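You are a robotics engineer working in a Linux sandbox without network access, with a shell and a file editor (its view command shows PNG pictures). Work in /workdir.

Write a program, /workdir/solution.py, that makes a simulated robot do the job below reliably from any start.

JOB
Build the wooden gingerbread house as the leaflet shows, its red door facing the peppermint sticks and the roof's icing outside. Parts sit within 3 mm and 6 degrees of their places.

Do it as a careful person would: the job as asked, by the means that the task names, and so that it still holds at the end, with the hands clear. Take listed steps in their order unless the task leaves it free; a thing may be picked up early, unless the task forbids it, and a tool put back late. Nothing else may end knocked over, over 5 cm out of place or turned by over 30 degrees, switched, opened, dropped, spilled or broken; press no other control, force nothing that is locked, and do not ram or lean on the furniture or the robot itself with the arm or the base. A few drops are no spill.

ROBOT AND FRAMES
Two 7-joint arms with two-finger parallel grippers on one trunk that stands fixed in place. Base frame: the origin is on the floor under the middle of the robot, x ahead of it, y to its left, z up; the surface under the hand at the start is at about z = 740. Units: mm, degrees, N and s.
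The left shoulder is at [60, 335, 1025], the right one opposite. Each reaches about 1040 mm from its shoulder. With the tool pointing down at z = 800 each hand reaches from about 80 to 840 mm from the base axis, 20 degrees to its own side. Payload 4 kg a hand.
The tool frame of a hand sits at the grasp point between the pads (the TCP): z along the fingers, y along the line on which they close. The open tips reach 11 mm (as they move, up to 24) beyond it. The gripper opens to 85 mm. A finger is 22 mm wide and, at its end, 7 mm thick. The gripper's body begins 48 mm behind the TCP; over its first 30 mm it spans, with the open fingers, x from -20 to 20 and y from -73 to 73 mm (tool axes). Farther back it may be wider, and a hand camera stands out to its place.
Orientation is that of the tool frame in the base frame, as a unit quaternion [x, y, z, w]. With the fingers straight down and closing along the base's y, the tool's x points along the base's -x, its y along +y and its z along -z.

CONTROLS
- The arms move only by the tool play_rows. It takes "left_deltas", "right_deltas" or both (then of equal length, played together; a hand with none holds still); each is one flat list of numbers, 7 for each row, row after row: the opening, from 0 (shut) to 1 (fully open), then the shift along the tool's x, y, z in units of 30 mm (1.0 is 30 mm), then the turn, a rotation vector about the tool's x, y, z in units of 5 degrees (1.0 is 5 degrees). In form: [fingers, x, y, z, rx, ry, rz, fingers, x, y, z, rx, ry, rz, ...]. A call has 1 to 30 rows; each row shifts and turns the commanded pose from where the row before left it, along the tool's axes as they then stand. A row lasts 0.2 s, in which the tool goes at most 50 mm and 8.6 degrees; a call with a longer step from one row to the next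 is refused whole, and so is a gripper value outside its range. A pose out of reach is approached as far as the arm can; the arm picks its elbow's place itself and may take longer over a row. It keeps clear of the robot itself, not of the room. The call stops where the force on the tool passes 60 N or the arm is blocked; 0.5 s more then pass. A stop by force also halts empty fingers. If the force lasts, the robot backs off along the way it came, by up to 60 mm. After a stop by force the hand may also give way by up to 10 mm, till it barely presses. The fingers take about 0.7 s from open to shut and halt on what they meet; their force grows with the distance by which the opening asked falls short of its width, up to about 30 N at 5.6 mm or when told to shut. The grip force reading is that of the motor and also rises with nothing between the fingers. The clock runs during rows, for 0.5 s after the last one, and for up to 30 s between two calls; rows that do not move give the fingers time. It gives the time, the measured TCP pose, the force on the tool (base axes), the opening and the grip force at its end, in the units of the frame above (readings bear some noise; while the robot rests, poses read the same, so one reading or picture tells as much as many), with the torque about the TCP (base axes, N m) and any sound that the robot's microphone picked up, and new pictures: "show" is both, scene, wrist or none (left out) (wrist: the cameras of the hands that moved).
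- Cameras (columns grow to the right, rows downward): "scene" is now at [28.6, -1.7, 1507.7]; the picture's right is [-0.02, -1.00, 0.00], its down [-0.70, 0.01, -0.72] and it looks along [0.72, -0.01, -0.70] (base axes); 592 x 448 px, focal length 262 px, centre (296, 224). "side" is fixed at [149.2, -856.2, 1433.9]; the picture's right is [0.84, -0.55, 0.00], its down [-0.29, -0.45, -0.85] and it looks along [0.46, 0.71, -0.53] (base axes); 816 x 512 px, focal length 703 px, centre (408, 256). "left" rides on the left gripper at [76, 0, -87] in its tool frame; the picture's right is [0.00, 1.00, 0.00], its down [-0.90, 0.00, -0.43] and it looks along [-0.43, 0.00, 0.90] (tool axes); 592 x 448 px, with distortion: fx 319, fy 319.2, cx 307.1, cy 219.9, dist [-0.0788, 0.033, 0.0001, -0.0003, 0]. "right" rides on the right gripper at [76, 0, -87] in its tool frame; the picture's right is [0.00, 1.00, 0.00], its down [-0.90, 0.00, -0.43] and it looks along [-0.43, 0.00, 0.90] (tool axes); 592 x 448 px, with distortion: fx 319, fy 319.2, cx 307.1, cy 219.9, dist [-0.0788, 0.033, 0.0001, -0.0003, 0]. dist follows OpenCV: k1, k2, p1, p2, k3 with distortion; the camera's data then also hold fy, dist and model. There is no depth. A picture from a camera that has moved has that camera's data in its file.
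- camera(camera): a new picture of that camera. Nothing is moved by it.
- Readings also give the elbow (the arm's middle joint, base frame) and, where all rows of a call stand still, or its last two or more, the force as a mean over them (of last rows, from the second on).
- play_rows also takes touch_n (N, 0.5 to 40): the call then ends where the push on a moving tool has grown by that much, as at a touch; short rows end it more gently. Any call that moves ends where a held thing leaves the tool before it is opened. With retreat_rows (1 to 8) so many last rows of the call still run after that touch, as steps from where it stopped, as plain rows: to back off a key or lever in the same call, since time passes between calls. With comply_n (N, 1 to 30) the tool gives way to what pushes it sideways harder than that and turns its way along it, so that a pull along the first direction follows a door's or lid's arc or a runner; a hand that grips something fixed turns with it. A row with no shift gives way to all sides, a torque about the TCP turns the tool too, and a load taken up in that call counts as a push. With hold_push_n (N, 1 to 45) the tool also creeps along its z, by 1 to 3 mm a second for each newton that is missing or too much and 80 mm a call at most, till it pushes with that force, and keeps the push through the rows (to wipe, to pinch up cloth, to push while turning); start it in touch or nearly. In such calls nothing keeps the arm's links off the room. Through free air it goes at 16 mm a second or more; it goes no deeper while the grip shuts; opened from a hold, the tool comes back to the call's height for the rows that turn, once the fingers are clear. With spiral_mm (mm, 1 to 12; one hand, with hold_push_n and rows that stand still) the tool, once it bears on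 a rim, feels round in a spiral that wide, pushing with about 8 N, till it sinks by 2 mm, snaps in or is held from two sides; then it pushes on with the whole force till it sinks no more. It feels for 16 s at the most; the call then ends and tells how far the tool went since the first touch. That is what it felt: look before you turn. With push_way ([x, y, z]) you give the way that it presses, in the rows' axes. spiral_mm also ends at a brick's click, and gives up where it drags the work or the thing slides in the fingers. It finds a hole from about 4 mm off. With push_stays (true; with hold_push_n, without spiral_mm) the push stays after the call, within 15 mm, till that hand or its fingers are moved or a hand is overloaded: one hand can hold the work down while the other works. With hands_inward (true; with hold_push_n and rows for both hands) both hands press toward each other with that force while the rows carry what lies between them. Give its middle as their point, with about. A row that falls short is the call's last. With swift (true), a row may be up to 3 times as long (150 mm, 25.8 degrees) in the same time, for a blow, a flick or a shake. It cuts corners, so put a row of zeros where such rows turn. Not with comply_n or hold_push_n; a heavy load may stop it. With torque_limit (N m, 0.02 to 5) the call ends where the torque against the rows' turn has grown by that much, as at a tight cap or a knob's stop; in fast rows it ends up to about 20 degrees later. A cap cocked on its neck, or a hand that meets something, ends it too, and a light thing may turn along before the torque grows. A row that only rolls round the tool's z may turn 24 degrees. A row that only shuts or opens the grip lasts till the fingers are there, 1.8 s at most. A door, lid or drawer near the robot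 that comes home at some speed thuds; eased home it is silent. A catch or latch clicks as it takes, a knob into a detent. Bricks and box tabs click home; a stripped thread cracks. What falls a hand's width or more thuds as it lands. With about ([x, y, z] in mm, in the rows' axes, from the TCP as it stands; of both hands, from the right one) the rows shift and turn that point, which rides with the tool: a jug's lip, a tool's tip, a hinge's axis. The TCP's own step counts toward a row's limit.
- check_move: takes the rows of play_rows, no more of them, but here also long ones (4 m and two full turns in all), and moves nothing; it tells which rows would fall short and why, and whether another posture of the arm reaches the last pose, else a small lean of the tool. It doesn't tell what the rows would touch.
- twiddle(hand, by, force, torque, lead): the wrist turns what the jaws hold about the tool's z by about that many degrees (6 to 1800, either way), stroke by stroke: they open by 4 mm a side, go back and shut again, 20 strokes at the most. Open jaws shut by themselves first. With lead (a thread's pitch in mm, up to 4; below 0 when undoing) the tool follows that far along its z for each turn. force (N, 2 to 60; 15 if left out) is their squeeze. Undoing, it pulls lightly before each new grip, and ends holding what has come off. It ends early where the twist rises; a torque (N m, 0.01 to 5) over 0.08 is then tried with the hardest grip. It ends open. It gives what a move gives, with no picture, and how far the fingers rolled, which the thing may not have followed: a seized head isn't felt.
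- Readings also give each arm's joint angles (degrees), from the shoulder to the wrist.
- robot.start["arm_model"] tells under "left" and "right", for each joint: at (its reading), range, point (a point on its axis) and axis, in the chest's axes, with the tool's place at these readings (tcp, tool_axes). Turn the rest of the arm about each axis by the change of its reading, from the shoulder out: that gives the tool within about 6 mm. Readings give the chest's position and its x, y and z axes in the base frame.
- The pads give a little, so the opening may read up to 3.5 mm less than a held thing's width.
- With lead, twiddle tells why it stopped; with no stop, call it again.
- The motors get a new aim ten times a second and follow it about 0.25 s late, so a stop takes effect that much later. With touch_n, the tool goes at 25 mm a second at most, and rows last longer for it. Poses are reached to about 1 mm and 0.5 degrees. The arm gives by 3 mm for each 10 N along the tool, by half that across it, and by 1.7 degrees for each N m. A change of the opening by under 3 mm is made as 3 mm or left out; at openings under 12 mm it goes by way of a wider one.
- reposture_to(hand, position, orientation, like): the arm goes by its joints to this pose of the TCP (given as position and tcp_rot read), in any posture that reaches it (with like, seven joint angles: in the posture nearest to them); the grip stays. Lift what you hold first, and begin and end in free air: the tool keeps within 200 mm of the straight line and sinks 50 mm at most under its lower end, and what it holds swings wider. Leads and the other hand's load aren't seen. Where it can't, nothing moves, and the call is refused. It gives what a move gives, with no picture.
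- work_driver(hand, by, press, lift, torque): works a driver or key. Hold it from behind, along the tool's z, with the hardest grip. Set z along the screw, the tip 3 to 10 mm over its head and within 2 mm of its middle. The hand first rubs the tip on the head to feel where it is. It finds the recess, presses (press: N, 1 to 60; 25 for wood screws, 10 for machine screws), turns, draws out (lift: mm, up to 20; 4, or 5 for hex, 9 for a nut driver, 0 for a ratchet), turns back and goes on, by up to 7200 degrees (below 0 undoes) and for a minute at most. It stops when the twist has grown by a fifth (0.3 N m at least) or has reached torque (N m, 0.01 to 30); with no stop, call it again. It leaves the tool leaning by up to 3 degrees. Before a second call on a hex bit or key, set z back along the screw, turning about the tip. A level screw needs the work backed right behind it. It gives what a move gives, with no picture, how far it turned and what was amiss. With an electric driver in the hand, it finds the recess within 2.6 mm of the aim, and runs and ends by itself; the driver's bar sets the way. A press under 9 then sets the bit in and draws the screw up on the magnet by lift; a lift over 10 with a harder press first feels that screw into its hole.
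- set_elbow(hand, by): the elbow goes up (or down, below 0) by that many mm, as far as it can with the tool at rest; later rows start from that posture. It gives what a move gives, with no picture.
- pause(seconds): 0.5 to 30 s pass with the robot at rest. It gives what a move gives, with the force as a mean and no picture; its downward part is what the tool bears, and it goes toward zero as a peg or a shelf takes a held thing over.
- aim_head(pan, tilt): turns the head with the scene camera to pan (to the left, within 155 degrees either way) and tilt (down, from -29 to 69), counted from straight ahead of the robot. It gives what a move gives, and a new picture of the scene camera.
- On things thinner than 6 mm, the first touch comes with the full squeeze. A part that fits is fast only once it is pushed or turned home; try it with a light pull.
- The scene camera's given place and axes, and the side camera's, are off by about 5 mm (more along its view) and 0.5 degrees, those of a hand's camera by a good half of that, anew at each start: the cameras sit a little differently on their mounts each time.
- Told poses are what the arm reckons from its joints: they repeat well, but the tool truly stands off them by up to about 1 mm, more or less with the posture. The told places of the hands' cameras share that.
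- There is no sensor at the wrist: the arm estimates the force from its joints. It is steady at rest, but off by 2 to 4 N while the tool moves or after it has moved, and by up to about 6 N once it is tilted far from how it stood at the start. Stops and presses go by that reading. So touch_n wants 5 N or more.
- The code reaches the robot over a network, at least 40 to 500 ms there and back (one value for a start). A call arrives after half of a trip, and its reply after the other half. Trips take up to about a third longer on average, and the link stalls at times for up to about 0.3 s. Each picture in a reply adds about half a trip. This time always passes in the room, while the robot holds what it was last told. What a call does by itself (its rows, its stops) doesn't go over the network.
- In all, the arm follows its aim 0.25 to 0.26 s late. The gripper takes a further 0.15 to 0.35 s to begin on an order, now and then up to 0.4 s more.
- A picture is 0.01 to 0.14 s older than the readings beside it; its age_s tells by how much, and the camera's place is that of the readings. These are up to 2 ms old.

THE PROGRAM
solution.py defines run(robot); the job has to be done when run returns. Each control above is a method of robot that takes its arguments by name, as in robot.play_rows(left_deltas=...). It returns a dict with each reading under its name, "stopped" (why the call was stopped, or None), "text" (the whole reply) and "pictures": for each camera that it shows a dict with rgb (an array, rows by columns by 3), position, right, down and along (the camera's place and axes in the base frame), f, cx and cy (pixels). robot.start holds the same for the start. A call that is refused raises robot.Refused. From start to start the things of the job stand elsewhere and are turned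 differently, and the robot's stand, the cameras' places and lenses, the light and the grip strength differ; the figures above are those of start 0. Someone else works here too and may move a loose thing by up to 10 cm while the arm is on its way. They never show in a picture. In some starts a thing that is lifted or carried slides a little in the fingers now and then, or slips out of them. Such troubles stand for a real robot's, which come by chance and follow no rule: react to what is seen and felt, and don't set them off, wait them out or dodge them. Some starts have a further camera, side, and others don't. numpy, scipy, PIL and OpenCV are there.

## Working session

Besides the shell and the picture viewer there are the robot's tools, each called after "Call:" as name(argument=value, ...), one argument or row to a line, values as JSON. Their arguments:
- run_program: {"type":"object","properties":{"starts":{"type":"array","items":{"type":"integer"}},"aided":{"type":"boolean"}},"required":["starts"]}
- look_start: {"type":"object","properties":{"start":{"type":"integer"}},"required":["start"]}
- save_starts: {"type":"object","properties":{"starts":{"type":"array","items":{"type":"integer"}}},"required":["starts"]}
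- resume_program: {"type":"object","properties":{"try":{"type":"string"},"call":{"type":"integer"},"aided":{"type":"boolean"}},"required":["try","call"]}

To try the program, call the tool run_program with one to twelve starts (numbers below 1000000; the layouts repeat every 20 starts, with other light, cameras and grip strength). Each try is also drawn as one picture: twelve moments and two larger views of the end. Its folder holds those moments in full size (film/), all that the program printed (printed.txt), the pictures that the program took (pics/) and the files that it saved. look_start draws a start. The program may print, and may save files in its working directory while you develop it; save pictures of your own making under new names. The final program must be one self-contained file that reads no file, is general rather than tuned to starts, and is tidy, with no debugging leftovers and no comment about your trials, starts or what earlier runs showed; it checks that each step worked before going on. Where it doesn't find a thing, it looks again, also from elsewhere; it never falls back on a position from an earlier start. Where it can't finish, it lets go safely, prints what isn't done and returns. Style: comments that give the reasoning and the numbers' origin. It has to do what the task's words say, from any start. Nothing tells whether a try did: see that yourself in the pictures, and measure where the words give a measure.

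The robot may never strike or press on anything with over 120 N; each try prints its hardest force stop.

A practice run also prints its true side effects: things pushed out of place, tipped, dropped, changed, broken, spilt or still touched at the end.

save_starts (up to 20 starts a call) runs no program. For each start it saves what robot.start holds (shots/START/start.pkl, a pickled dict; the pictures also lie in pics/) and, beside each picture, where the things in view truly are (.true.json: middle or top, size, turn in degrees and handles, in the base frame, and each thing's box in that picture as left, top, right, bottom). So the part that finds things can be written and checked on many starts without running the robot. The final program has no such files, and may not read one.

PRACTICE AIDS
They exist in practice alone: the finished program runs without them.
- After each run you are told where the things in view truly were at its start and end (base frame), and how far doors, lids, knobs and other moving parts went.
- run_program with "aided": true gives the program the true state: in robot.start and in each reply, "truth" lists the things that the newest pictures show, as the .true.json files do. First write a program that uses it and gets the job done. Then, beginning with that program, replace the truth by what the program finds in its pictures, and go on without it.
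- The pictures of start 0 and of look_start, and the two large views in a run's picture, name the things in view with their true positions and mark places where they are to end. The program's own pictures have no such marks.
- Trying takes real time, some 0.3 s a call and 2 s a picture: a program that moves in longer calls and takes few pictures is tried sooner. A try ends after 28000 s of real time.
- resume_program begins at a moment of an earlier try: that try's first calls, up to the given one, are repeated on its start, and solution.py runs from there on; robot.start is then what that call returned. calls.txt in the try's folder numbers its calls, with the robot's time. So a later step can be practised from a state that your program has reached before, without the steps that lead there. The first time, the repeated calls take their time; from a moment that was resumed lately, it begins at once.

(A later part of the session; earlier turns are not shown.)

```bash
cd /workdir && sed -n 271,520p src/g_job.py
```

```text
            fit = Fit(part, [view], self.kit.bodies, (0.3, 0.3, 2, 0.3, swing, 0.3), frame)
            needs_proof = slide > 0 or swing > 1 and abs(fit.step[4]) < 1.6
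            # A plate's long edges fit at any slide; only its few cross edges pin that down, so they count extra.
            pinned = min(fit.information[2, 2], 20) / 100
            rated.append((fit.match + pinned - 0.08 * needs_proof, part.pose))
        merit, seen = max(rated, key=lambda pair: pair[0])
        seen = seen if merit > 0.55 else held
        part.put(seen, arm.hand)
        before = self.kit.base.pose
        self.follow(self.kit.base, view)
        if apart(before, self.kit.base.pose)[0] > 8:
            raise Trouble('the snow base has been moved')
        return held[2, 3] - seen[2, 3]

    def choose_place(self, arm, part):
        """Of the part's like poses on the base, the one that leaves the opened hand most room."""
        def cost(place):
            tool = self.kit.base.pose @ place @ inverse(part.local)
            yaw = arm.outward_yaw(tool)
            return abs(yaw - 80) / 100 + (yaw < -25) * 20 - self.gap(arm, tool, 8, arm.grasp.opening, [self.kit.base])
        return min((part.place @ turn(z=yaw) for yaw in part.turns), key=cost)

    def let_go(self, arm, place, opening):
        part, arm.load = arm.load, None
        part.parent, part.local, part.state = self.kit.base, place, 'placed'
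        arm.grip(opening)

    def insert(self, arm, part):
        """Sets a part's tab, peg or tenon into its hole."""
        base, place = self.kit.base, self.choose_place(arm, part)
        depth = 27 if part.kind == 'chimney' else TAB

        def tool(height, aside=(0, 0), yaw=0.0):
            return base.pose @ shift(*aside, height) @ place @ turn(z=yaw) @ inverse(part.local)

        # A wall has only 1 mm to spare on each side between the gables, so it comes down askew, and so far
        # inward that its end can't catch on a gable's edge as it is squared. The ornaments come down a little
        # outward, away from the roof's overhang and the gables' hooks.
        askew = 30 * arm.side * (part.kind == 'wall')
        away = unit(place[:2, 3] - (HOUSE_X, 0)) * dict(wall=-16, stick=12, tree=12, gumdrop=12).get(part.kind, 0)
        self.go_over(arm, base, lambda: tool(depth + ROOM, away, askew))
        arm.move(tool(arm.at[2, 3] - tool(0)[2, 3], away, askew), tool(depth + ROOM, away, askew), step=20)
        arm.move(tool(depth + ROOM, away), tool(depth + ROOM), step=10, swing=5)
        slid = self.look_at_load(arm)

        def feel(aside):
            """Lowers the part till it touches; gives how far above home it is if it never slid."""
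            start = min(arm.at[2, 3] - tool(0)[2, 3], depth + 10)
            if not arm.move(tool(start + 1, aside), tool(depth + 4, aside), step=4, touch=8):
                arm.move(tool(depth + 2, aside), tool(-4 - max(slid, 0), aside), step=3, touch=8)
            return arm.at[2, 3] - tool(0)[2, 3] + slid

        # Chamfers lead it in from 1.2 mm off, so the tries lie 1.8 mm apart. If it has slid down the
        # fingers, home feels like the rim; then the touches on the true rim tell the two apart.
        tries = [(0, 0), (0, 0), *circle(0, 0, 1.8, 6), *circle(0, 0, 3.4, 10), (0, 0)]
        touches = []
        while tries:
            aside = tries.pop(0)
            height = feel(aside)
            touches.append((height, aside))
            rim = max(touch[0] for touch in touches)
            if height < max(3.5, rim - 7.5):
                break
            deepest, there = min(touches, key=lambda touch: touch[0])
            if len(touches) == 1 and height < depth - 3:
                tries.insert(0, 4 * unit(place[:2, 0] * np.sign(place[:2, 0] @ (away + 0.1))))
            elif deepest < rim - 7.5 and len(touches) < 30:
                tries.insert(0, there)
            arm.move(lifted(arm.at, depth + 4), step=7)
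        else:
            # Its hold was misjudged; passing it from hand to hand measures that anew.
            arm.grasp = arm.grasp._replace(for_placing=False)
            arm.move(tool(depth + ROOM), tool(depth + ROOM, away), tool(depth + ROOM, away, askew), step=7, swing=5)
            raise Trouble('the %s does not go into its hole' % part.name)
        self.let_go(arm, place, arm.grasp.opening)
        arm.move(arm.at @ shift(z=-50), step=15)

    def lay_roof(self, arm, part):
        """Stands a panel in the hooks and lowers it on one finger, since the other would be trapped under it."""
        base, side = self.kit.base, np.sign(part.place[1, 3])

        def tool(height):
            # 1 mm up the slope, from where it slides into the hooks by itself.
            return base.pose @ roof_place(side, 75) @ shift(0.6, 0, height + 0.8) @ inverse(part.local)

        self.go_over(arm, base, lambda: tool(30))
        arm.move(tool(30), step=20)
        slid = self.look_at_load(arm)
        if not arm.move(tool(20), tool(10), step=4, touch=6):
            arm.move(tool(6), tool(-6 - max(slid, 0)), step=2, touch=5)
        # The hooks' tips are 6 mm above their corners.
        if arm.at[2, 3] - tool(0)[2, 3] > 4:
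            arm.grasp = arm.grasp._replace(for_placing=part.troubles % 3 < 2)
            arm.move(tool(30), step=7)
            raise Trouble('the %s does not go down into the hooks' % part.name)
        standing = base.pose @ roof_place(side, 75)
        grip = inverse(standing) @ arm.at
        self.let_go(arm, part.place, 24)
        # The upper edge rests on the inner pad, ever nearer its tip. The second panel falls the last
        # 7 degrees, as the finger would otherwise press on the first.
        arc = [(68, 21), (60, 13), (53, 9), (47, 6), (42, 6), (40, 6)]
        if sum(other.kind == 'roof' for other in self.kit.on(base)) > 1:
            arc = arc[:4]
        waypoints = []
        for slope, overlap in arc:
            edge = apply(inverse(roof_place(side, 75)) @ roof_place(side, slope), (PLATE / 2, 0, ROOF_LENGTH - TAB))
            position = (edge[0] - 24 / 2, grip[1, 3], edge[2] + finger_tip(24) - overlap)
            waypoints.append(standing @ pose(position, grip[:3, :3]))
        arm.move(*waypoints, step=4)
        arm.move(arm.at @ shift(z=-11), step=3)
        arm.move(lifted(arm.at, 50), step=15)

    def straighten(self, part):
        """A gable has 6 degrees of play in its slot and stays leaning once it is past 4; a finger pushes it back."""
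        home, part.is_pinpointed = self.kit.base.pose @ part.place, False
        normal = home[:3, 0] * np.sign(home[:3, 0] @ part.pose[:3, 2])
        arm = self.arm_for(part.middle + (0, 50 * (-1) ** part.troubles, 0))
        # Under the roof only its lower half and its hooks can be got at.
        for y, z in ((0, 100), (48 * arm.side, 45), (0, 60), (74 * arm.side, 65), (0, 15)):
            upright = apply(home, (0, y, z)) + normal * PLATE / 2
            leaning = normal * (normal @ (apply(part.pose, (0, y, z)) - apply(home, (0, y, z))) + 1)
            if self.poke(arm, part, upright + leaning, normal, -leaning):
                part.parent, part.local, part.state = self.kit.base, part.place, 'placed'
                if self.verify(arm, part, [self.look(arm)]):
                    return
                break
        raise Trouble('the %s still leans' % part.name)

    # ------------------------------------------------------------ the whole

    def prepare(self, attempt):
        """Finds the kit and calibrates the hands' cameras on it; later attempts look with the head turned."""
        self.clear_hands()
        reply = self.robot.aim_head(pan=(0, 20, -20)[attempt % 3], tilt=52) if attempt else self.robot.start
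        self.find_base(reply['pictures'])
        for arm in self.arms:
            self.park(arm)
        self.calibrate(self.right)
        self.lay_out(self.kit.base.pose)
        self.park(self.right)
        self.calibrate(self.left, self.kit.base.pose)

    def inspect(self):
        """Looks the house over from three sides; what isn't in its place afterwards counts as loose or lost."""
        base = self.kit.base
        arm = self.left if self.left.at[1, 3] - base.middle[1] < base.middle[1] - self.right.at[1, 3] else self.right
        self.park(self.other(arm))
        views = self.look_round(arm, apply(base.pose, (0, 0, 40)), (260, 320, 380))
        self.follow(base, views[0])
        # Under the roof a wall can neither be seen well nor get out of its slot.
        roofed = sum(part.kind == 'roof' for part in self.kit.on(base)) == 2
        return all(self.verify(arm, part, views) for part in self.kit.on(base) if not (roofed and part.kind == 'wall'))

    def advance(self, part):
        """Takes the part one step toward its place."""
        if part.state != 'held':
            part.earlier_troubles = part.troubles
        if part.state == 'waiting':
            self.pick(part)
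        elif part.state == 'lost':
            self.find(part)
        elif part.state == 'loose':
            mm, degrees = part.off(self.kit.base.pose @ part.place)
            if not part.is_pinpointed:
                self.look_closely(part, self.close_views(self.arm_for(part.middle), part))
            elif part.kind == 'gable' and mm < 8 and degrees < 8:
                self.straighten(part)
            else:
                self.fetch(part)
        else:
            arm = self.left if self.left.load is part else self.right
            self.park(self.other(arm))
            if part.troubles > part.earlier_troubles + 3:
                return self.set_down(arm)
            if arm.is_wound_up and (part.troubles > part.earlier_troubles or arm.joints[5] < 0):
                self.park(arm)
            if not arm.grasp.for_placing:
                return self.hand_over(arm)
            (self.lay_roof if part.kind == 'roof' else self.insert)(arm, part)
            if not self.verify(arm, part, [self.look(arm)]):
                raise Trouble('the %s does not sit in its place' % part.name)

    def build(self):
        """Works through the leaflet's steps. The house is inspected before the roof goes on,
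        before the chimney and at the end; also after each trouble, and once a loose part has been fetched."""
        for attempt in range(6):
            try:
                self.prepare(attempt)
                break
            except (Trouble, self.robot.Refused) as trouble:
                print('%s; looking again' % trouble)
        else:
            raise Failure('the kit was not found')
        inspected, is_suspect = None, False     # how many parts were still to do when the house was last found sound
        for _ in range(250):                    # two steps a part, and plenty to spare for troubles
            to_do = [part for part in self.kit.parts if part.state != 'placed']
            part = next((arm.load for arm in self.arms if arm.load), to_do[0] if to_do else None)
            state = part.state if part else 'waiting'
            is_stage = not part or state == 'waiting' and part.name in ('right roof panel', 'chimney')
            is_due = is_stage and inspected != len(to_do) or is_suspect and state in ('waiting', 'loose')
            try:
                if is_due and self.kit.on(self.kit.base):
                    is_suspect = not self.inspect()
                    inspected = None if is_suspect else len(to_do)
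                elif part:
                    self.advance(part)
                    is_suspect |= state == 'loose' and part.state == 'held'
                else:
                    return
            except (Trouble, self.robot.Refused) as trouble:
                print('%s; trying again' % trouble)
                part, is_suspect = part or self.kit.parts[-1], True
                part.troubles += 1
                if part.troubles > 16:
                    raise Failure('the %s gave trouble too often' % part.name) from trouble
        raise Failure('the parts do not stay in their places')

    def set_down(self, arm):
        """Lowers what the hand holds onto its side's block, or where that is crowded onto the table, and lets go."""
        part = arm.load
        standing = [body for body in self.kit.parts if body.state in ('waiting', 'placed', 'loose')]
        spots = [apply(self.kit.board.pose, (x, arm.side * y, 40)) for y in (250, 440) for x in (0, -70, 70)]
        spot = max(spots, key=lambda spot: clearance(part.shape, pose(spot - part.middle) @ part.pose, standing, 45))
        self.try_travel(arm, pose(spot - part.middle) @ arm.at, stay_high=True)
        lowest = apply(part.pose, part.shape.corners)[:, 2].min()
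        arm.move(lifted(arm.at, self.kit.table.pose[2, 3] - lowest), step=5, touch=6)
        arm.move(lifted(arm.at, 3))     # else the opening fingers might drag what they touch
        arm.load, part.state = None, 'loose'
        part.put(part.pose, None)
        arm.grip(arm.grasp.opening)
        arm.move(arm.at @ shift(z=-50), step=15)

    def clear_hands(self):
        """Leaves both hands empty and out of the way. Till the kit is found they stay where they started."""
        for arm in sorted((arm for arm in self.arms if arm.backdrop), key=lambda arm: bool(arm.load)):
            with contextlib.suppress(Trouble, self.robot.Refused):
                if arm.load:
                    self.set_down(arm)
                self.park(arm)


def run(robot):
    job = Job(robot)
    try:
        job.build()
        print('The house is built.')
    except Exception as error:      # whatever has ended the job, the hands must still let go and leave
        missing = ', '.join(part.name for part in job.kit.parts if part.state != 'placed')
        print('Not finished: %s. Not done: %s.' % (error, missing or 'the last inspection'))
    job.clear_hands()
```

```bash
cd /workdir && cat dev/x1.py dev/drop.py dev/dbg.py dev/rec.py dev/ed.py dev/lg.sh
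```

```text
def run(robot):
    st = dict(r=robot.start)
    def at(): r = st['r']; return pose(r['right_position'], Rotation.from_quat(r['right_tcp_rot']).as_matrix())
    def go(T, step=20, **k):
        A = at(); d = pose_step(inverse(A) @ T); n = int(max(1, np.ceil(np.linalg.norm(d[:3]) / step), np.ceil(np.linalg.norm(d[3:]) / 7)))
        P = [A] + [pose(s * (T[:3, 3] - A[:3, 3])) @ A @ turn(*s * d[3:]) for s in np.arange(1, n + 1) / n]
        rows = [float(v) for a, b in zip(P, P[1:]) for s in [pose_step(inverse(a) @ b)] for v in (0, *s[:3] / 30, *s[3:] / 5)]
        st['r'] = robot.play_rows(right_deltas=rows, **k); return st['r']
    def wall():
        t = robot.camera(camera='right')['truth']; return [(w['centre'], w['yaw'], w['tilt']) for w in t if 'wall' in w['name'] and abs(w['centre'][1]) < 150]
    go(lifted(at(), 130)); go(hand_pose((480, -150, 940), -90, (LEAN, 0)))
    for d in (2.5, 5, 8):
        w = wall(); y = w[0][0][1] - 18 if w else -37
        T = hand_pose((0, 0, 0), -90, (LEAN, 0)); tips = apply(T, [(x, yy, finger_tip(0)) for x in (-11, 11) for yy in (-6.5, 6.5)])
        T = pose(vec(480, y, 780) - tips[tips[:, 2] < tips[:, 2].min() + 1].mean(0)) @ T
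        go(lifted(T, 10) @ shift(z=-50)); go(lifted(T, 10)); r = go(lifted(T, -4), 2, touch_n=5)
        z = at()[2, 3] - T[2, 3]; r1 = go(lifted(at(), -d), 3); A = at(); A[2, 3] = T[2, 3] + z - d
        r = go(shift(0, -15, 0) @ A, 3); go(lifted(T, 12)); go(lifted(T, 12) @ shift(z=-50))
        print('d', d, 'touch z %.1f' % z, 'force', r1['right_force'], r['right_force'], 'before', w, 'after', wall())
LEAN = 45

# ======== dev only: practice drops
RNG = np.random.default_rng(int(time.time() * 1e6) % 2 ** 32)
DROP = set()
_travel = Job.travel
def _travel2(s, arm, goal, stay_high=False):
    if arm.load and arm.load.name in DROP:
        DROP.discard(arm.load.name)
        w = s.routes(arm, goal)[0][:-1]
        k = int(RNG.integers(1, len(w)))
        poses = arm.steps(w[:k + 1], 22, 7.5)
        if len(poses) > 25: arm.move(*poses[:-25], step=23); poses = poses[-25:]
        d = arm.deltas(poses); rows = d[arm.name + '_deltas']
        for r in range(max(0, len(rows) - 21), len(rows), 7): rows[r] = (arm.grasp.width + 8) / 85
        part = arm.load; arm.load = None
        arm.read(s.robot.play_rows(**d))
        arm.grip(arm.grasp.width + 12)
        part.put(part.pose, None); part.state = 'lost'
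        log('PRACTICE DROP', part.name, k, len(w), part.middle - s.kit.base.pose[:3, 3])
        raise Trouble('practice drop')
    return _travel(s, arm, goal, stay_high)
Job.travel = _travel2
_names = [p.name for p in Kit(np.eye(4)).parts]
DROP.update(RNG.choice(_names, 4, replace=False))
print('practice drops:', ', '.join(n for n in _names if n in DROP))

# ======== dev only: logging
import sys, traceback
LOG = open('log.txt', 'w')
CTX = dict(truth=None, t=0, n=0)
def log(*a):
    print('[%d %.0f]' % (CTX['n'], CTX['t']), *a, file=LOG); LOG.flush()
_dump = Rec._dump
def _dump2(s, x):
    _dump(s, x); n, kw, r = x
    if n != 'start': CTX['n'] += 1
    if isinstance(r, dict):
        CTX['t'] = r.get('time_s', CTX['t'])
        if r.get('truth') and r.get('pictures'): CTX['truth'] = r['truth']
        if r.get('stopped') and "row's line" not in r['stopped']: log('STOPPED', r['stopped'])
        snd = [l for l in r.get('text', '').split('\n') if 'sound' in l or 'heard' in l]
        if snd: log('SOUND', snd)
        if n == 'check_move' and 'would fall short' in r['text']: log('CHECK', r['text'][:300].replace('\n', ' | '))
Rec._dump = _dump2
def truth_of(b):
    key = {'wall': 'side wall', 'roof': 'roof', 'stick': 'stick', 'tree': 'tree'}.get(getattr(b, 'kind', ''), 'slotted' if 'block' in b.name else b.name)
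    c = [t for t in CTX['truth'] or [] if key in t['name']]
    if not c: return ''
    t = min(c, key=lambda t: np.linalg.norm(t['centre'] - b.middle))
    return 'truth-model %s yaw %s tilt %s' % (t['centre'] - b.middle, t['yaw'], t['tilt'])
_fit = Fit.__init__
QUIET = [0]
def _fit2(s, body, *a, **k):
    _fit(s, body, *a, **k)
    if not QUIET[0]: log('   fit', body.name, 'match %.2f n %d' % (s.match, s.count), s.step, truth_of(body))
Fit.__init__ = _fit2
_move = Arm.move
def _move2(s, *w, **k):
    r = _move(s, *w, **k)
    log('   move', s.name, k.get('touch') or '', 'TOUCH' if r else '', 'at', s.at[:3, 3], 'err', s.at[:3, 3] - w[-1][:3, 3], '%.2f' % apart(s.at, w[-1])[1], 'w', s.width, 'q', s.joints.round().astype(int))
    return r
Arm.move = _move2
def _wrap(name):
    f = getattr(Job, name)
    def g(s, *a, **k):
        log(name, *[x.name for x in a if hasattr(x, 'name')])
        t = time.process_time()
        try:
            r = f(s, *a, **k)
        except (Trouble, s.robot.Refused) as e:
            log('TROUBLE in', name, e); raise
        if isinstance(r, (bool, np.bool_, float)): log('  ->', name, r)
        if time.process_time() - t > 8: log('  cpu', name, '%.0f' % (time.process_time() - t))
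        return r
    setattr(Job, name, g)
for _n in ('calibrate', 'pick', 'insert', 'lay_roof', 'look_at_load', 'take', 'fetch', 'poke', 'drag', 'hand_over', 'measure_hold', 'straighten',
           'inspect', 'find', 'look_closely', 'verify', 'set_down', 'loose_grasps'): _wrap(_n)
_cal = calibrate
def calibrate(arm, base, s):
    r = _cal(arm, base, s); log('MOUNT', arm.name, pose_step(arm.mount), 'base', pose_step(base.pose), 'worst %.1f' % r, arm.white); return r
_best = best_fit
def best_fit(part, *a):
    QUIET[0] += 1
    try: f = _best(part, *a)
    finally: QUIET[0] -= 1
    log('   best', part.name, 'match %.2f n %d' % (f.match, f.count), 'at', part.middle, 'tilt %.0f' % np.degrees(np.arccos(np.clip(part.pose[2, 2], -1, 1))), truth_of(part))
    return f
_take = Job.take
def _take2(s, arm, part, grasp):
    y, l = arm.yaw_and_lean(part.pose @ grasp.pose)
    log('   GRASP', 'w %.0f/%.0f tip %s yaw %.0f lean %s' % (grasp.width, grasp.opening, apply(grasp.pose, (0, 0, finger_tip(grasp.width))).round(), y, l.round()), 'placing' * grasp.for_placing)
    return _take(s, arm, part, grasp)
Job.take = _take2
_job_init = Job.__init__
def _job_init2(s, robot):
    _job_init(s, Rec(robot))
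Job.__init__ = _job_init2
_run = run
def run(robot):
    try:
        _run(robot)
    except Exception as e:
        log('CRASH', traceback.format_exc()); print('CRASH', repr(e)[:200])
    finally:
        print('time %.0f calls %d' % (CTX['t'], CTX['n']))
SAMPLES = []
def _hook(name, kind):
    f = getattr(Job, name)
    def g(s, *a, **k):
        views = f(s, *a, **k)
        part = a[3] if len(a) > 3 else CTX.get('sought')
        if part is not None and sum(o['name'] == part.name for o in SAMPLES) < 4:
            SAMPLES.append(dict(call=CTX['n'], name=part.name, kind='close' if len(a) > 3 else 'far', calls=[v.call for v in views],
                                cal=(a[0].mount, a[0].white, a[0].world), cam=a[0].name,
                                hands=[[(h.pose, w) for h, w in zip(v.hands, v.widths)] for v in views],
                                bodies=[(b.name, b.pose, getattr(b, 'state', None)) for b in (s.kit.board, *s.kit.holders, *s.kit.parts)]))
            pickle.dump(SAMPLES, open('locs2.pkl', 'wb'))
        return views
    setattr(Job, name, g)
_hook('look_round', '')
_look = Job.look
def _look2(s, arm):
    v = _look(s, arm); v.call = CTX['n']; v.widths = [a.width for a in s.arms]; return v
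Job.look = _look2
_find = Job.find
def _find2(s, part):
    CTX['sought'] = part
    try: return _find(s, part)
    finally: CTX['sought'] = None
Job.find = _find2
_safe = Arm.safe_stretch
def _safe2(s, poses):
    n = CTX['n']; r = _safe(s, poses)
    if len(r) < len(poses) or CTX['n'] > n: log('ELBOW', s.name, len(r), len(poses), 'raised', CTX['n'] - n, 'gaps', s.elbow_gaps(poses)[[0, -1]], s.joints)
    return r
Arm.safe_stretch = _safe2
_clear = Job.step_clear
def _clear2(s, arm):
    at = arm.at; _clear(s, arm)
    if arm.at is not at: log('SIDESTEP', arm.name, arm.at[:3, 3] - at[:3, 3], arm.load and arm.load.name)
Job.step_clear = _clear2
import pickle, time
np.set_printoptions(suppress=True, precision=2, linewidth=200)
class Rec:
    """dev only: records every call so a run can be replayed offline"""
    def __init__(s, robot):
        s._r = robot; s.Refused = robot.Refused; s.start = robot.start
        s._f = open('rec.pkl', 'wb'); s._dump(('start', {}, s._pack(robot.start)))
    def _dump(s, x): pickle.dump(x, s._f); s._f.flush()
    def _pack(s, r):
        r = dict(r)
        if r.get('pictures'):
            r['pictures'] = {k: {**p, 'rgb': cv2.imencode('.png', np.asarray(p['rgb']))[1]} for k, p in r['pictures'].items()}
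        return r
    def __getattr__(s, name):
        f = getattr(s._r, name)
        def call(**kw):
            try: r = f(**kw)
            except s.Refused as e:
                s._dump((name, kw, ('refused', str(e)))); raise
            s._dump((name, kw, s._pack(r))); return r
        return call
def sub(f,a,b):
    f='/workdir/'+f; s=open(f).read(); assert s.count(a)==1,(f,a,s.count(a)); open(f,'w').write(s.replace(a,b))
def cut(f,a,z,b):
    """replaces from a up to (not including) z"""
    f='/workdir/'+f; s=open(f).read(); assert s.count(a)==1,(f,a,s.count(a)); i=s.index(a); j=s.index(z,i+len(a)) if z else len(s); open(f,'w').write(s[:i]+b+s[j:])
A,B,C,D,E,F,G=('src/'+n for n in ('a_geom.py','b_models.py','c_vision.py','d_kit.py','e_arm.py','f_job.py','g_job.py'))
#!/bin/bash
# lg.sh run [from-call] [to-call]
awk -v a=${2:-0} -v b=${3:-99999} '{n=substr($1,2)+0; if(n>=a&&n<=b)print}' /workdir/runs/$1/log.txt | sed 's/truth-model/tm/; s/  */ /g; s/\[ /[/g; s/ \]/]/g; s/ q \[.*//; s/match //' | cut -c1-150
```

```bash
cd /workdir && cat src/c_vision.py
```

```text
# ---------------------------------------------------------------- seeing

PIXEL_CENTRE = 0.5      # the cameras' data count from the first pixel's corner, OpenCV from its middle


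class View:
    """A picture with its camera. The camera's told pose is corrected by `world` and by `mount`."""

    def __init__(self, picture, mount=np.eye(4), white=(200, 200, 200), world=np.eye(4)):
        self.hands = []     # as they stood when it was taken
        axes = np.array([picture[k] for k in ('right', 'down', 'along')], float).T
        self.told = world @ pose(picture['position'], Rotation.from_matrix(axes).as_matrix())
        self.pose = self.told @ mount
        self.focal = vec(picture['f'], picture.get('fy', picture['f']))
        self.centre = vec(picture['cx'], picture['cy']) - PIXEL_CENTRE
        self.dist = np.array(picture.get('dist', np.zeros(5)), float)
        self.raw = np.asarray(picture['rgb'], np.float32)
        self.rgb = cv2.GaussianBlur(self.raw, (0, 0), 0.6) * (200 / np.array(white, np.float32))
        self.size = np.array(self.rgb.shape[1::-1])

    def distort(self, x, y):
        k1, k2, p1, p2, k3 = self.dist
        r2 = np.minimum(x * x + y * y, 4)
        gain = 1 + r2 * (k1 + r2 * (k2 + r2 * k3))
        return x * gain + 2 * p1 * x * y + p2 * (r2 + 2 * x * x), y * gain + p1 * (r2 + 2 * y * y) + 2 * p2 * x * y

    def project(self, points):
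        local = apply(inverse(self.pose), points)
        depth = np.maximum(local[..., 2], 1e-3)
        return np.stack(self.distort(local[..., 0] / depth, local[..., 1] / depth), -1) * self.focal + self.centre

    def rays(self, pixels):
        aim = (pixels - self.centre) / self.focal
        flat = aim.copy()
        for _ in range(6):
            flat += aim - np.stack(self.distort(flat[..., 0], flat[..., 1]), -1)
        return unit(np.concatenate([flat, np.ones_like(flat[..., :1])], -1)) @ self.pose[:3, :3].T

    def shows(self, pixels, margin=2):
        return ((pixels > margin) & (pixels < self.size - 1 - margin)).all(-1)

    def sample(self, pixels, image=None):
        """The picture's values at these pixels (at most 30000 by 30000 of them)."""
        image = self.rgb if image is None else image
        grid = np.clip(pixels, -10, 5000).astype(np.float32).reshape(len(pixels), -1, 2)
        values = cv2.remap(image, grid, None, cv2.INTER_LINEAR, borderMode=cv2.BORDER_REPLICATE)
        return values.reshape(pixels.shape[:-1] + image.shape[2:])


def cast(view, pixels, bodies):
    """What these pixels ought to show: distance, index of the body (or -1), paint and colour."""
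    rays = view.rays(pixels)
    distance = np.full(len(rays), 1e5)
    owner = np.full(len(rays), -1)
    paint = np.full(len(rays), PAINT['room'])
    upward = np.ones(len(rays))
    for index, body in enumerate(bodies):
        T, shape = body.pose, body.shape
        eye = apply(inverse(T), view.pose[:3, 3])
        to_middle = body.middle - view.pose[:3, 3]
        beyond = to_middle @ to_middle - shape.radius ** 2
        near = np.flatnonzero(rays @ to_middle > np.sqrt(beyond)) if beyond > 0 else np.arange(len(rays))
        if not len(near):
            continue
        local = rays[near] @ T[:3, :3]
        for solid in shape.solids:
            height = solid.planes[:, :3] @ eye + solid.planes[:, 3]
            facing = height > 0
            if not facing.any():
                continue
            closing = -solid.planes[:, :3] @ local.T
            entries = height[facing, None] / np.maximum(closing[facing], 1e-9)
            enter = entries.max(0)
            leave = (height[~facing, None] / np.minimum(closing[~facing], -1e-9)).min(0)
            hit = np.flatnonzero((enter < leave) & (enter < distance[near]))
            rows = near[hit]
            distance[rows], owner[rows], paint[rows] = enter[hit], index, solid.paint
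            upward[rows] = (solid.planes[facing, :3] @ T[2, :3])[entries[:, hit].argmax(0)]
        if shape.prints:
            hit = np.flatnonzero(owner[near] == index)
            paints = paint[near[hit]]
            for figure in shape.prints:
                figure.paint_over(eye + local[hit] * distance[near[hit], None], paints)
            paint[near[hit]] = paints
    # The light comes from above: upright faces show about 0.6 of a top face's brightness.
    return distance, owner, paint, COLOURS[paint] * (0.62 + 0.38 * np.maximum(upward, -0.5))[:, None]


def tint_first(contrast):
    """Plays down brightness, which shadows change, against tint, which they don't."""
    return contrast - 0.6 * contrast.mean(-1, keepdims=True)


class Edges:
    """The edges of some bodies that a view ought to show, and the like edges near them in its picture."""

    CANDIDATES = 3

    def __init__(self, view, bodies, scene, reach):
        self.view, scene = view, scene + view.hands
        points = np.vstack([apply(b.pose, b.shape.edges[:, :3]) for b in bodies])
        ways, faces = (np.vstack([b.shape.edges[:, k:k + 3] @ b.pose[:3, :3].T for b in bodies]) for k in (3, 6))
        pixels = view.project(points)
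        tangent = view.project(points + ways) - pixels
        sight = points - view.pose[:3, 3]
        distance = np.linalg.norm(sight, axis=1)
        # Edges that point at the camera tell nothing, nor do prints seen edge-on;
        # of the rest, one point in 3 px is enough.
        speed = np.linalg.norm(tangent, axis=1)
        spacing = np.concatenate([np.full(len(b.shape.edges), b.shape.spacing) for b in bodies])
        keep = view.shows(pixels, 4) & (speed * distance > 0.25 * view.focal[0])
        keep &= ~faces.any(1) | (abs((faces * sight).sum(1)) > 0.15 * distance)
        keep &= (np.arange(len(points)) * 0.618034) % 1 < speed * spacing / 3
        keep[keep] = cast(view, pixels[keep], scene)[0] > distance[keep] - 0.3
        points, pixels, normal = points[keep], pixels[keep], unit(tangent[keep])[:, ::-1] * (-1, 1)
        # Only clean steps count, with one colour for 1.7 px on either side.
        beside = pixels[:, None] + vec(-1.7, -0.4, 0.4, 1.7)[:, None] * normal[:, None]
        _, _, paint, colour = cast(view, beside.reshape(-1, 2), scene)
        colour = colour.reshape(-1, 4, 3)
        contrast = tint_first((colour[:, 2] - colour[:, 1]) / (colour[:, 2] + colour[:, 1]))
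        wider = tint_first((colour[:, 3] - colour[:, 0]) / (colour[:, 3] + colour[:, 0]))
        strength = np.linalg.norm(contrast, axis=1)
        keep = (strength > 0.1) & (np.linalg.norm(wider - contrast, axis=1) < 0.5 * strength)
        keep &= (paint.reshape(-1, 4) != PAINT['hand']).all(1)      # the hands are modelled too roughly
        self.points, self.pixels, self.normal = points[keep], pixels[keep], normal[keep]
        self.count = keep.sum()
        self.found = self.merit = np.zeros((0, self.CANDIDATES))
        if self.count:
            self.search(contrast[keep], reach)

    def search(self, contrast, reach):
        """Looks across each edge, `reach` px either way, for steps of the expected colour."""
        across = np.arange(-reach - 2, reach + 2.1, 0.5)
        line = self.pixels[:, None] + across[:, None] * self.normal[:, None]
        tangent = self.normal[:, None, ::-1] * (1, -1)
        profile = sum(self.view.sample(line + k * tangent) for k in (-1.2, 0, 1.2)) / 3
        before, after = profile[:, :-6], profile[:, 6:]
        strength = np.linalg.norm(contrast, axis=1, keepdims=True)
        seen = tint_first((after - before) / (after + before + 16))
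        agreeing = (seen * contrast[:, None]).sum(2) / strength
        # A step counts fully from half the expected strength on, and less the more its colour differs.
        merit = np.clip(agreeing / np.minimum(0.5 * strength, 0.15), 0, 1)
        merit *= (agreeing / (np.linalg.norm(seen, axis=2) + 0.01)) ** 2
        # It lies where the slope peaks, which a parabola through three samples gives to a fraction of a pixel.
        level = (after + before).mean(1) + 16
        slope = ((profile[:, 5:-1] - profile[:, 1:-5]) * (tint_first(contrast) / level)[:, None]).sum(2)
        left, middle, right = slope[:, :-2], slope[:, 1:-1], slope[:, 2:]
        merit = np.where((middle > left) & (middle >= right) & (merit[:, 1:-1] > 0.25), merit[:, 1:-1], 0)
        place = across[4:-4] + 0.25 * (left - right) / np.minimum(left + right - 2 * middle, -1e-9)
        best = np.argsort(-merit * (1 - 0.3 * abs(across[4:-4]) / reach), axis=1)[:, :self.CANDIDATES]
        self.found, self.merit = np.take_along_axis(place, best, 1), np.take_along_axis(merit, best, 1)

    def rates(self, frame):
        """How many px each edge moves across itself per mm and degree of a step in `frame`."""
        moved = (apply(frame @ step_pose(step) @ inverse(frame), self.points) for step in np.eye(6) * 0.02)
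        return np.stack([((self.view.project(p) - self.pixels) * self.normal).sum(1) / 0.02 for p in moved], 1)


class Fit:
    """Moves a body, with what rides on it, till its edges lie on those in the pictures.

    `doubt` is how far off it may be (mm and degrees, along and about the axes of `frame`).
    Afterwards `match` is the share of its edges that were found within a pixel, `count` their
    number, `step` the move and `information` the inverse covariance that the pictures alone give.
    """

    NOISE = 1.0     # px; about three times the scatter, as neighbours on an edge err alike

    def __init__(self, body, views, scene, doubt, frame=None, riders=(), reaches=(6, 3)):
        start = body.pose
        frame = start if frame is None else frame
        prior = np.diag(1 / np.array(doubt, float) ** 2)
        self.step, self.match, self.count, self.information = np.zeros(6), 0.0, 0, np.zeros((6, 6))
        for reach in reaches:
            self.edges = [Edges(view, [body, *riders], scene, reach) for view in views]
            self.count = sum(e.count for e in self.edges)
            if self.count < 8:
                self.match = 0.0
                break
            rates = np.vstack([e.rates(frame @ step_pose(self.step)) for e in self.edges])
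            found = np.vstack([e.found for e in self.edges])
            merit = np.vstack([e.merit for e in self.edges])
            self.step = self.step + self.solve(rates, found, merit, prior, reach)
            body.put(frame @ step_pose(self.step) @ inverse(frame) @ start, body.parent)

    def solve(self, rates, found, merit, prior, reach):
        """Weighted least squares, in which each edge's pull narrows on its nearest candidate."""
        change = np.zeros(6)
        for width in np.r_[np.geomspace(0.7 * reach, 0.6, 10), 0.6, 0.6]:
            miss = found - (rates @ change)[:, None]
            like = merit * np.exp(-0.5 * (miss / width) ** 2)
            share = like / (like.sum(1, keepdims=True) + 0.15)
            weight = 1 / max(self.NOISE, width) ** 2
            self.information = weight * (rates.T * share.sum(1)) @ rates
            pull = weight * rates.T @ (share * found).sum(1) - prior @ self.step
            change = np.linalg.solve(self.information + prior, pull)
        self.match = ((merit > 0) & (abs(miss) < 1)).any(1).mean()
        return change


def sweep(view, body, riders, span, turns, step):
    """Slides and turns a flat holder to where the picture is most like it; gives the likeness (-1 to 1).

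    The pattern is the holder with its parts and a 25 mm rim of the board, as this view would show them.
    """
    T, shape = body.pose, body.shape
    # A golden-ratio lattice has no rows that could line up with the holder's edges.
    lattice = np.outer(np.arange(700) + 0.5, (1 / 700, 0.618034, 0)) % 1
    pixels = view.project(apply(T, (shape.low - 25 + lattice * (shape.high - shape.low + 50)) * (1, 1, 0)))
    ground = Body('ground', Shape([box('board', (-400, 400), (-400, 400), (-30, shape.low[2]))]), T)
    distance, owner, _, colour = cast(view, pixels, [ground, body, *riders])
    points = apply(inverse(T), view.pose[:3, 3] + view.rays(pixels) * distance[:, None])[owner >= 0]
    pattern = tint_first(np.log(colour[owner >= 0]))
    blur = 0.4 * step * view.focal[0] / np.linalg.norm(T[:3, 3] - view.pose[:3, 3])
    image = tint_first(np.log(cv2.GaussianBlur(view.rgb, (0, 0), blur) + 10))
    grid = np.stack(np.meshgrid(*(np.arange(0, n, 4.0) for n in view.size)), -1)
    free = (cast(view, grid.reshape(-1, 2), view.hands)[1] < 0).reshape(grid.shape[:2]).astype(np.float32)
    offsets = np.arange(-span, span + 0.1, step)
    offsets = np.array([(x, y, 0) for x in offsets for y in offsets])
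    best = -1.0
    for yaw in turns:
        at = view.project(apply(T @ turn(z=yaw), points) + offsets[:, None])
        weight = (view.shows(at) * view.sample(at / 4, free))[..., None]
        total = weight.sum(1, keepdims=True) + 1
        seen = view.sample(at, image)
        seen, expected = (c - (c * weight).sum(1, keepdims=True) / total for c in (seen, pattern))
        likeness = (weight * seen * expected).sum((1, 2)) / np.sqrt(
            (weight * seen ** 2).sum((1, 2)) * (weight * expected ** 2).sum((1, 2)) + 1e-6)
        likeness *= np.minimum(1, total[:, 0, 0] / (0.45 * len(points)))
        if likeness.max() > best:
            best = likeness.max()
            body.put(pose(offsets[likeness.argmax()]) @ T @ turn(z=yaw), None)
    return best


class Evidence:
    """How much likelier each pixel of a view is under each of a part's paints than under the known scene."""

    def __init__(self, view, part, scene):
        self.view = view
        grid = np.stack(np.meshgrid(*(np.arange(0, n, 2.0) for n in view.size)), -1)
        expected = cast(view, grid.reshape(-1, 2), scene + view.hands)
        depth, _, paint, colour = (column.reshape(grid.shape[:2] + column.shape[1:]) for column in expected)
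        mute = np.isin(paint, (PAINT['hand'], PAINT['room']))
        self.depth = np.where(cv2.dilate(mute.astype(np.uint8), np.ones((5, 5))), 0, depth)
        rgb = view.rgb[::2, ::2]
        # The known scene gets the benefit of a few pixels' doubt, and any pixel may be some unknown thing.
        known = np.max([self.likelihood(rgb, np.roll(colour, (a, b), (0, 1)), 0.05)
                        for a in (-1, 0, 1) for b in (-1, 0, 1)], 0)
        known = np.maximum(known, -3)
        # A stick's white sides take on the tint of what is near; it is then known by its stripes.
        least = -2.5
        if part.kind == 'stick':
            unexpected = self.stripiness(rgb) - cv2.dilate(self.stripiness(colour), np.ones((3, 3)))
            least = np.clip(unexpected / 0.012 - 2.5, least, 2)
        self.gains = np.zeros((len(PAINTS), *known.shape), np.float32)
        for number in np.unique(part.shape.skin[2]):
            gain = np.maximum(self.likelihood(rgb, 0.9 * COLOURS[number], 0.08) - known, least)
            self.gains[number] = cv2.GaussianBlur(gain, (0, 0), 0.6)

    @staticmethod
    def stripiness(rgb):
        redness = np.log((rgb[..., 0] + 30) / (rgb[..., 1] + 30))
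        return cv2.GaussianBlur(abs(redness - cv2.GaussianBlur(redness, (0, 0), 1.5)), (0, 0), 1)

    @staticmethod
    def likelihood(rgb, colour, spread):
        """As a logarithm. Tint keeps within `spread` but for the grain, and may deepen in shadow,
        where the light has come by way of like faces; brightness rises by some 50 % or falls by more."""
        size = np.linalg.norm(rgb, axis=-1) + 1
        light = np.log(size / np.linalg.norm(colour, axis=-1) / 0.75)
        deepened = colour ** (1 + 0.7 * np.clip(-light, 0, 1)[..., None])
        tint = np.minimum(*(np.linalg.norm(unit(rgb) - unit(c), axis=-1) for c in (colour, deepened)))
        return -0.5 * ((tint / (spread + 2 / size)) ** 2 + (light / np.where(light > 0, 0.55, 0.75)) ** 2)

    def gain(self, points, paints, normals=None):
        """The gain at these points, 0 where they would be hidden; with normals, weighted by the pixels they cover."""
        pixels = self.view.project(points)
        column, row = np.moveaxis(np.clip(pixels / 2 + 0.5, 0, self.view.size // 2 - 1).astype(int), -1, 0)
        way = self.view.pose[:3, 3] - points
        distance = np.sqrt(np.einsum('...i,...i', way, way))
        gain = (self.view.shows(pixels) & (distance < self.depth[row, column] + 3)) * self.gains[paints, row, column]
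        if normals is None:
            return gain
        facing = np.maximum(np.einsum('...i,...i', way, normals), 0) / distance
        return gain * facing * (300 / np.maximum(distance, 100)) ** 2


class Search:
    """Looks in some views for a part that may lie anyhow among some points (`cells`):
    poses climb at random toward covering the most evidence."""

    def __init__(self, part, views, scene, cells):
        self.shape, self.cells, self.random = part.shape, cells, np.random.default_rng(part.troubles)
        self.evidence = [Evidence(view, part, scene) for view in views]
        # How far it is to the nearest thing, in steps of 5 mm; a part that isn't held rests on something.
        self.corner = cells.min(0) - self.shape.radius
        ticks = (np.arange(low, high, 5) for low, high in zip(self.corner, cells.max(0) + self.shape.radius))
        grid = np.stack(np.meshgrid(*ticks, indexing='ij'), -1)
        self.room = np.full(grid.shape[:3], 0.0 if part.state == 'held' else 60.0)
        for body in scene if part.state != 'held' else ():
            local = apply(inverse(body.pose), grid)
            near = ((local > body.shape.low - 60) & (local < body.shape.high + 60)).all(-1)
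            self.room[near] = np.minimum(self.room[near], body.shape.heights(local[near]))

    def scores(self, middles, turns, count):
        points, normals, paints = (column[:count] for column in self.shape.skin)
        matrices = turns.as_matrix().transpose(0, 2, 1)
        points, normals = (points - self.shape.middle) @ matrices + middles[:, None], normals @ matrices
        score = np.mean([evidence.gain(points, paints, normals).mean(1) for evidence in self.evidence], 0)
        steps = np.clip((points - self.corner) / 5 + 0.5, 0, np.array(self.room.shape) - 1).astype(int)
        room = self.room[tuple(np.moveaxis(steps, -1, 0))]
        amiss = np.maximum(abs(room.min(1)) - 6, 0) / 30 + 3 * (room < -3).mean(1)
        return score - (abs(score) + 0.02) * np.minimum(amiss, 2)

    def climb(self, middles, turns, keep, count, stride, swing):
        """Climbs from the best `keep` poses, judged by `count` points; gives them back with their scores."""
        best = self.scores(middles, turns, count)
        order = np.argsort(-best)[:keep]
        middles, turns, best = middles[order], turns[order], best[order]
        for _ in range(24):
            scale = self.random.uniform(0.2, 1, (len(best), 1))
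            moved = middles + scale * self.random.normal(0, stride * self.shape.radius, middles.shape)
            swung = Rotation.from_rotvec(scale * self.random.normal(0, swing, middles.shape), degrees=True) * turns
            tried = self.scores(moved, swung, count)
            better = tried > best
            middles[better], turns[better], best[better] = moved[better], swung[better], tried[better]
        return middles, turns, best

    def poses(self):
        """Likely poses of the part, the best first."""
        paints = np.unique(self.shape.skin[2])
        votes = sum(np.max([evidence.gain(self.cells, paint) for paint in paints], 0) for evidence in self.evidence)
        votes = np.maximum(votes, 0.01) ** 3
        middles = self.cells[self.random.choice(len(votes), 6000, p=votes / votes.sum())]
        # Half of the poses start flat on a side or an edge, as most things come to lie.
        yaws = Rotation.from_euler('z', self.random.uniform(0, 360, 3000), degrees=True)
        flat = yaws * Rotation.create_group('O')[self.random.integers(24, size=3000)]
        turns = Rotation.concatenate([flat, Rotation.random(3000, random_state=self.random)])
        # Ever fewer poses are judged ever more finely.
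        for stage in ((1500, 60, 0.2, 30), (600, 120, 0.15, 20), (150, 250, 0.08, 10), (30, 500, 0.04, 5)):
            middles, turns, best = self.climb(middles, turns, *stage)
        # Parts look much alike when turned over or round, so the best pose is tried in all those ways, and upright.
        first = best.argmax()
        over = Rotation.from_euler('zx', list(itertools.product(range(0, 360, 90), range(0, 360, 30))), degrees=True)
        upright = Rotation.from_euler('z', range(0, 360, 30), degrees=True)
        turns = Rotation.concatenate([turns[first] * over, upright, turns])
        middles = np.vstack([np.tile(middles[first], (len(over) + len(upright), 1)), middles])
        for count, stride, swing in ((250, 0.2, 4), (250, 0.1, 3), (500, 0.04, 2)):
            middles, turns, best = self.climb(middles, turns, len(middles), count, stride, swing)
        return [pose(middles[k], turns[k].as_matrix()) @ pose(-self.shape.middle)
                for k in np.argsort(-best) if best[k] >= best.max() - 0.45 * abs(best.max())]


def best_fit(part, views, scene, guesses):
    """Fits the part from each guessed pose that is unlike those before, and leaves it where most edges match."""
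    fits, tried = [], []
    for T in guesses:
        turns = (0, 180) if part.kind == 'stick' else part.turns
        if len(tried) < 25 and not any(mm < 12 and degrees < 15 for U in tried for yaw in turns
                                       for mm, degrees in [apart(T @ turn(z=yaw), U)]):
            tried.append(T)
            part.put(T, part.parent)
            fit = Fit(part, views, scene, (3, 3, 3, 5, 5, 5), T @ pose(part.shape.middle), reaches=(10, 6, 3))
            # No two parts can fill the same room.
            skin = apply(part.pose, part.shape.skin[0][:400])
            inside = sum((body.shape.heights(apply(inverse(body.pose), skin)) < -1).mean()
                         for body in scene if isinstance(body, Part) and body is not part)
            fits.append((fit.count * (fit.match - 0.45 - 3 * inside), fit, part.pose))
    _, fit, T = max(fits, key=lambda entry: entry[0])
    part.put(T, part.parent)
    return fit


def locate(part, views, scene, cells, guesses=()):
    """Puts the part where the views show it, among these points or at a guessed pose, and gives the fit."""
    others = [body for body in scene if body is not part]
    best_fit(part, views, others + [part], [*guesses, *Search(part, views, others, cells).poses()])
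    middle = pose(part.shape.middle * (0, 1, 1))
    flips = (turn(), turn(x=180), turn(y=180), turn(z=180))
    return best_fit(part, views, others + [part], [part.pose @ middle @ flip @ inverse(middle) for flip in flips])
```

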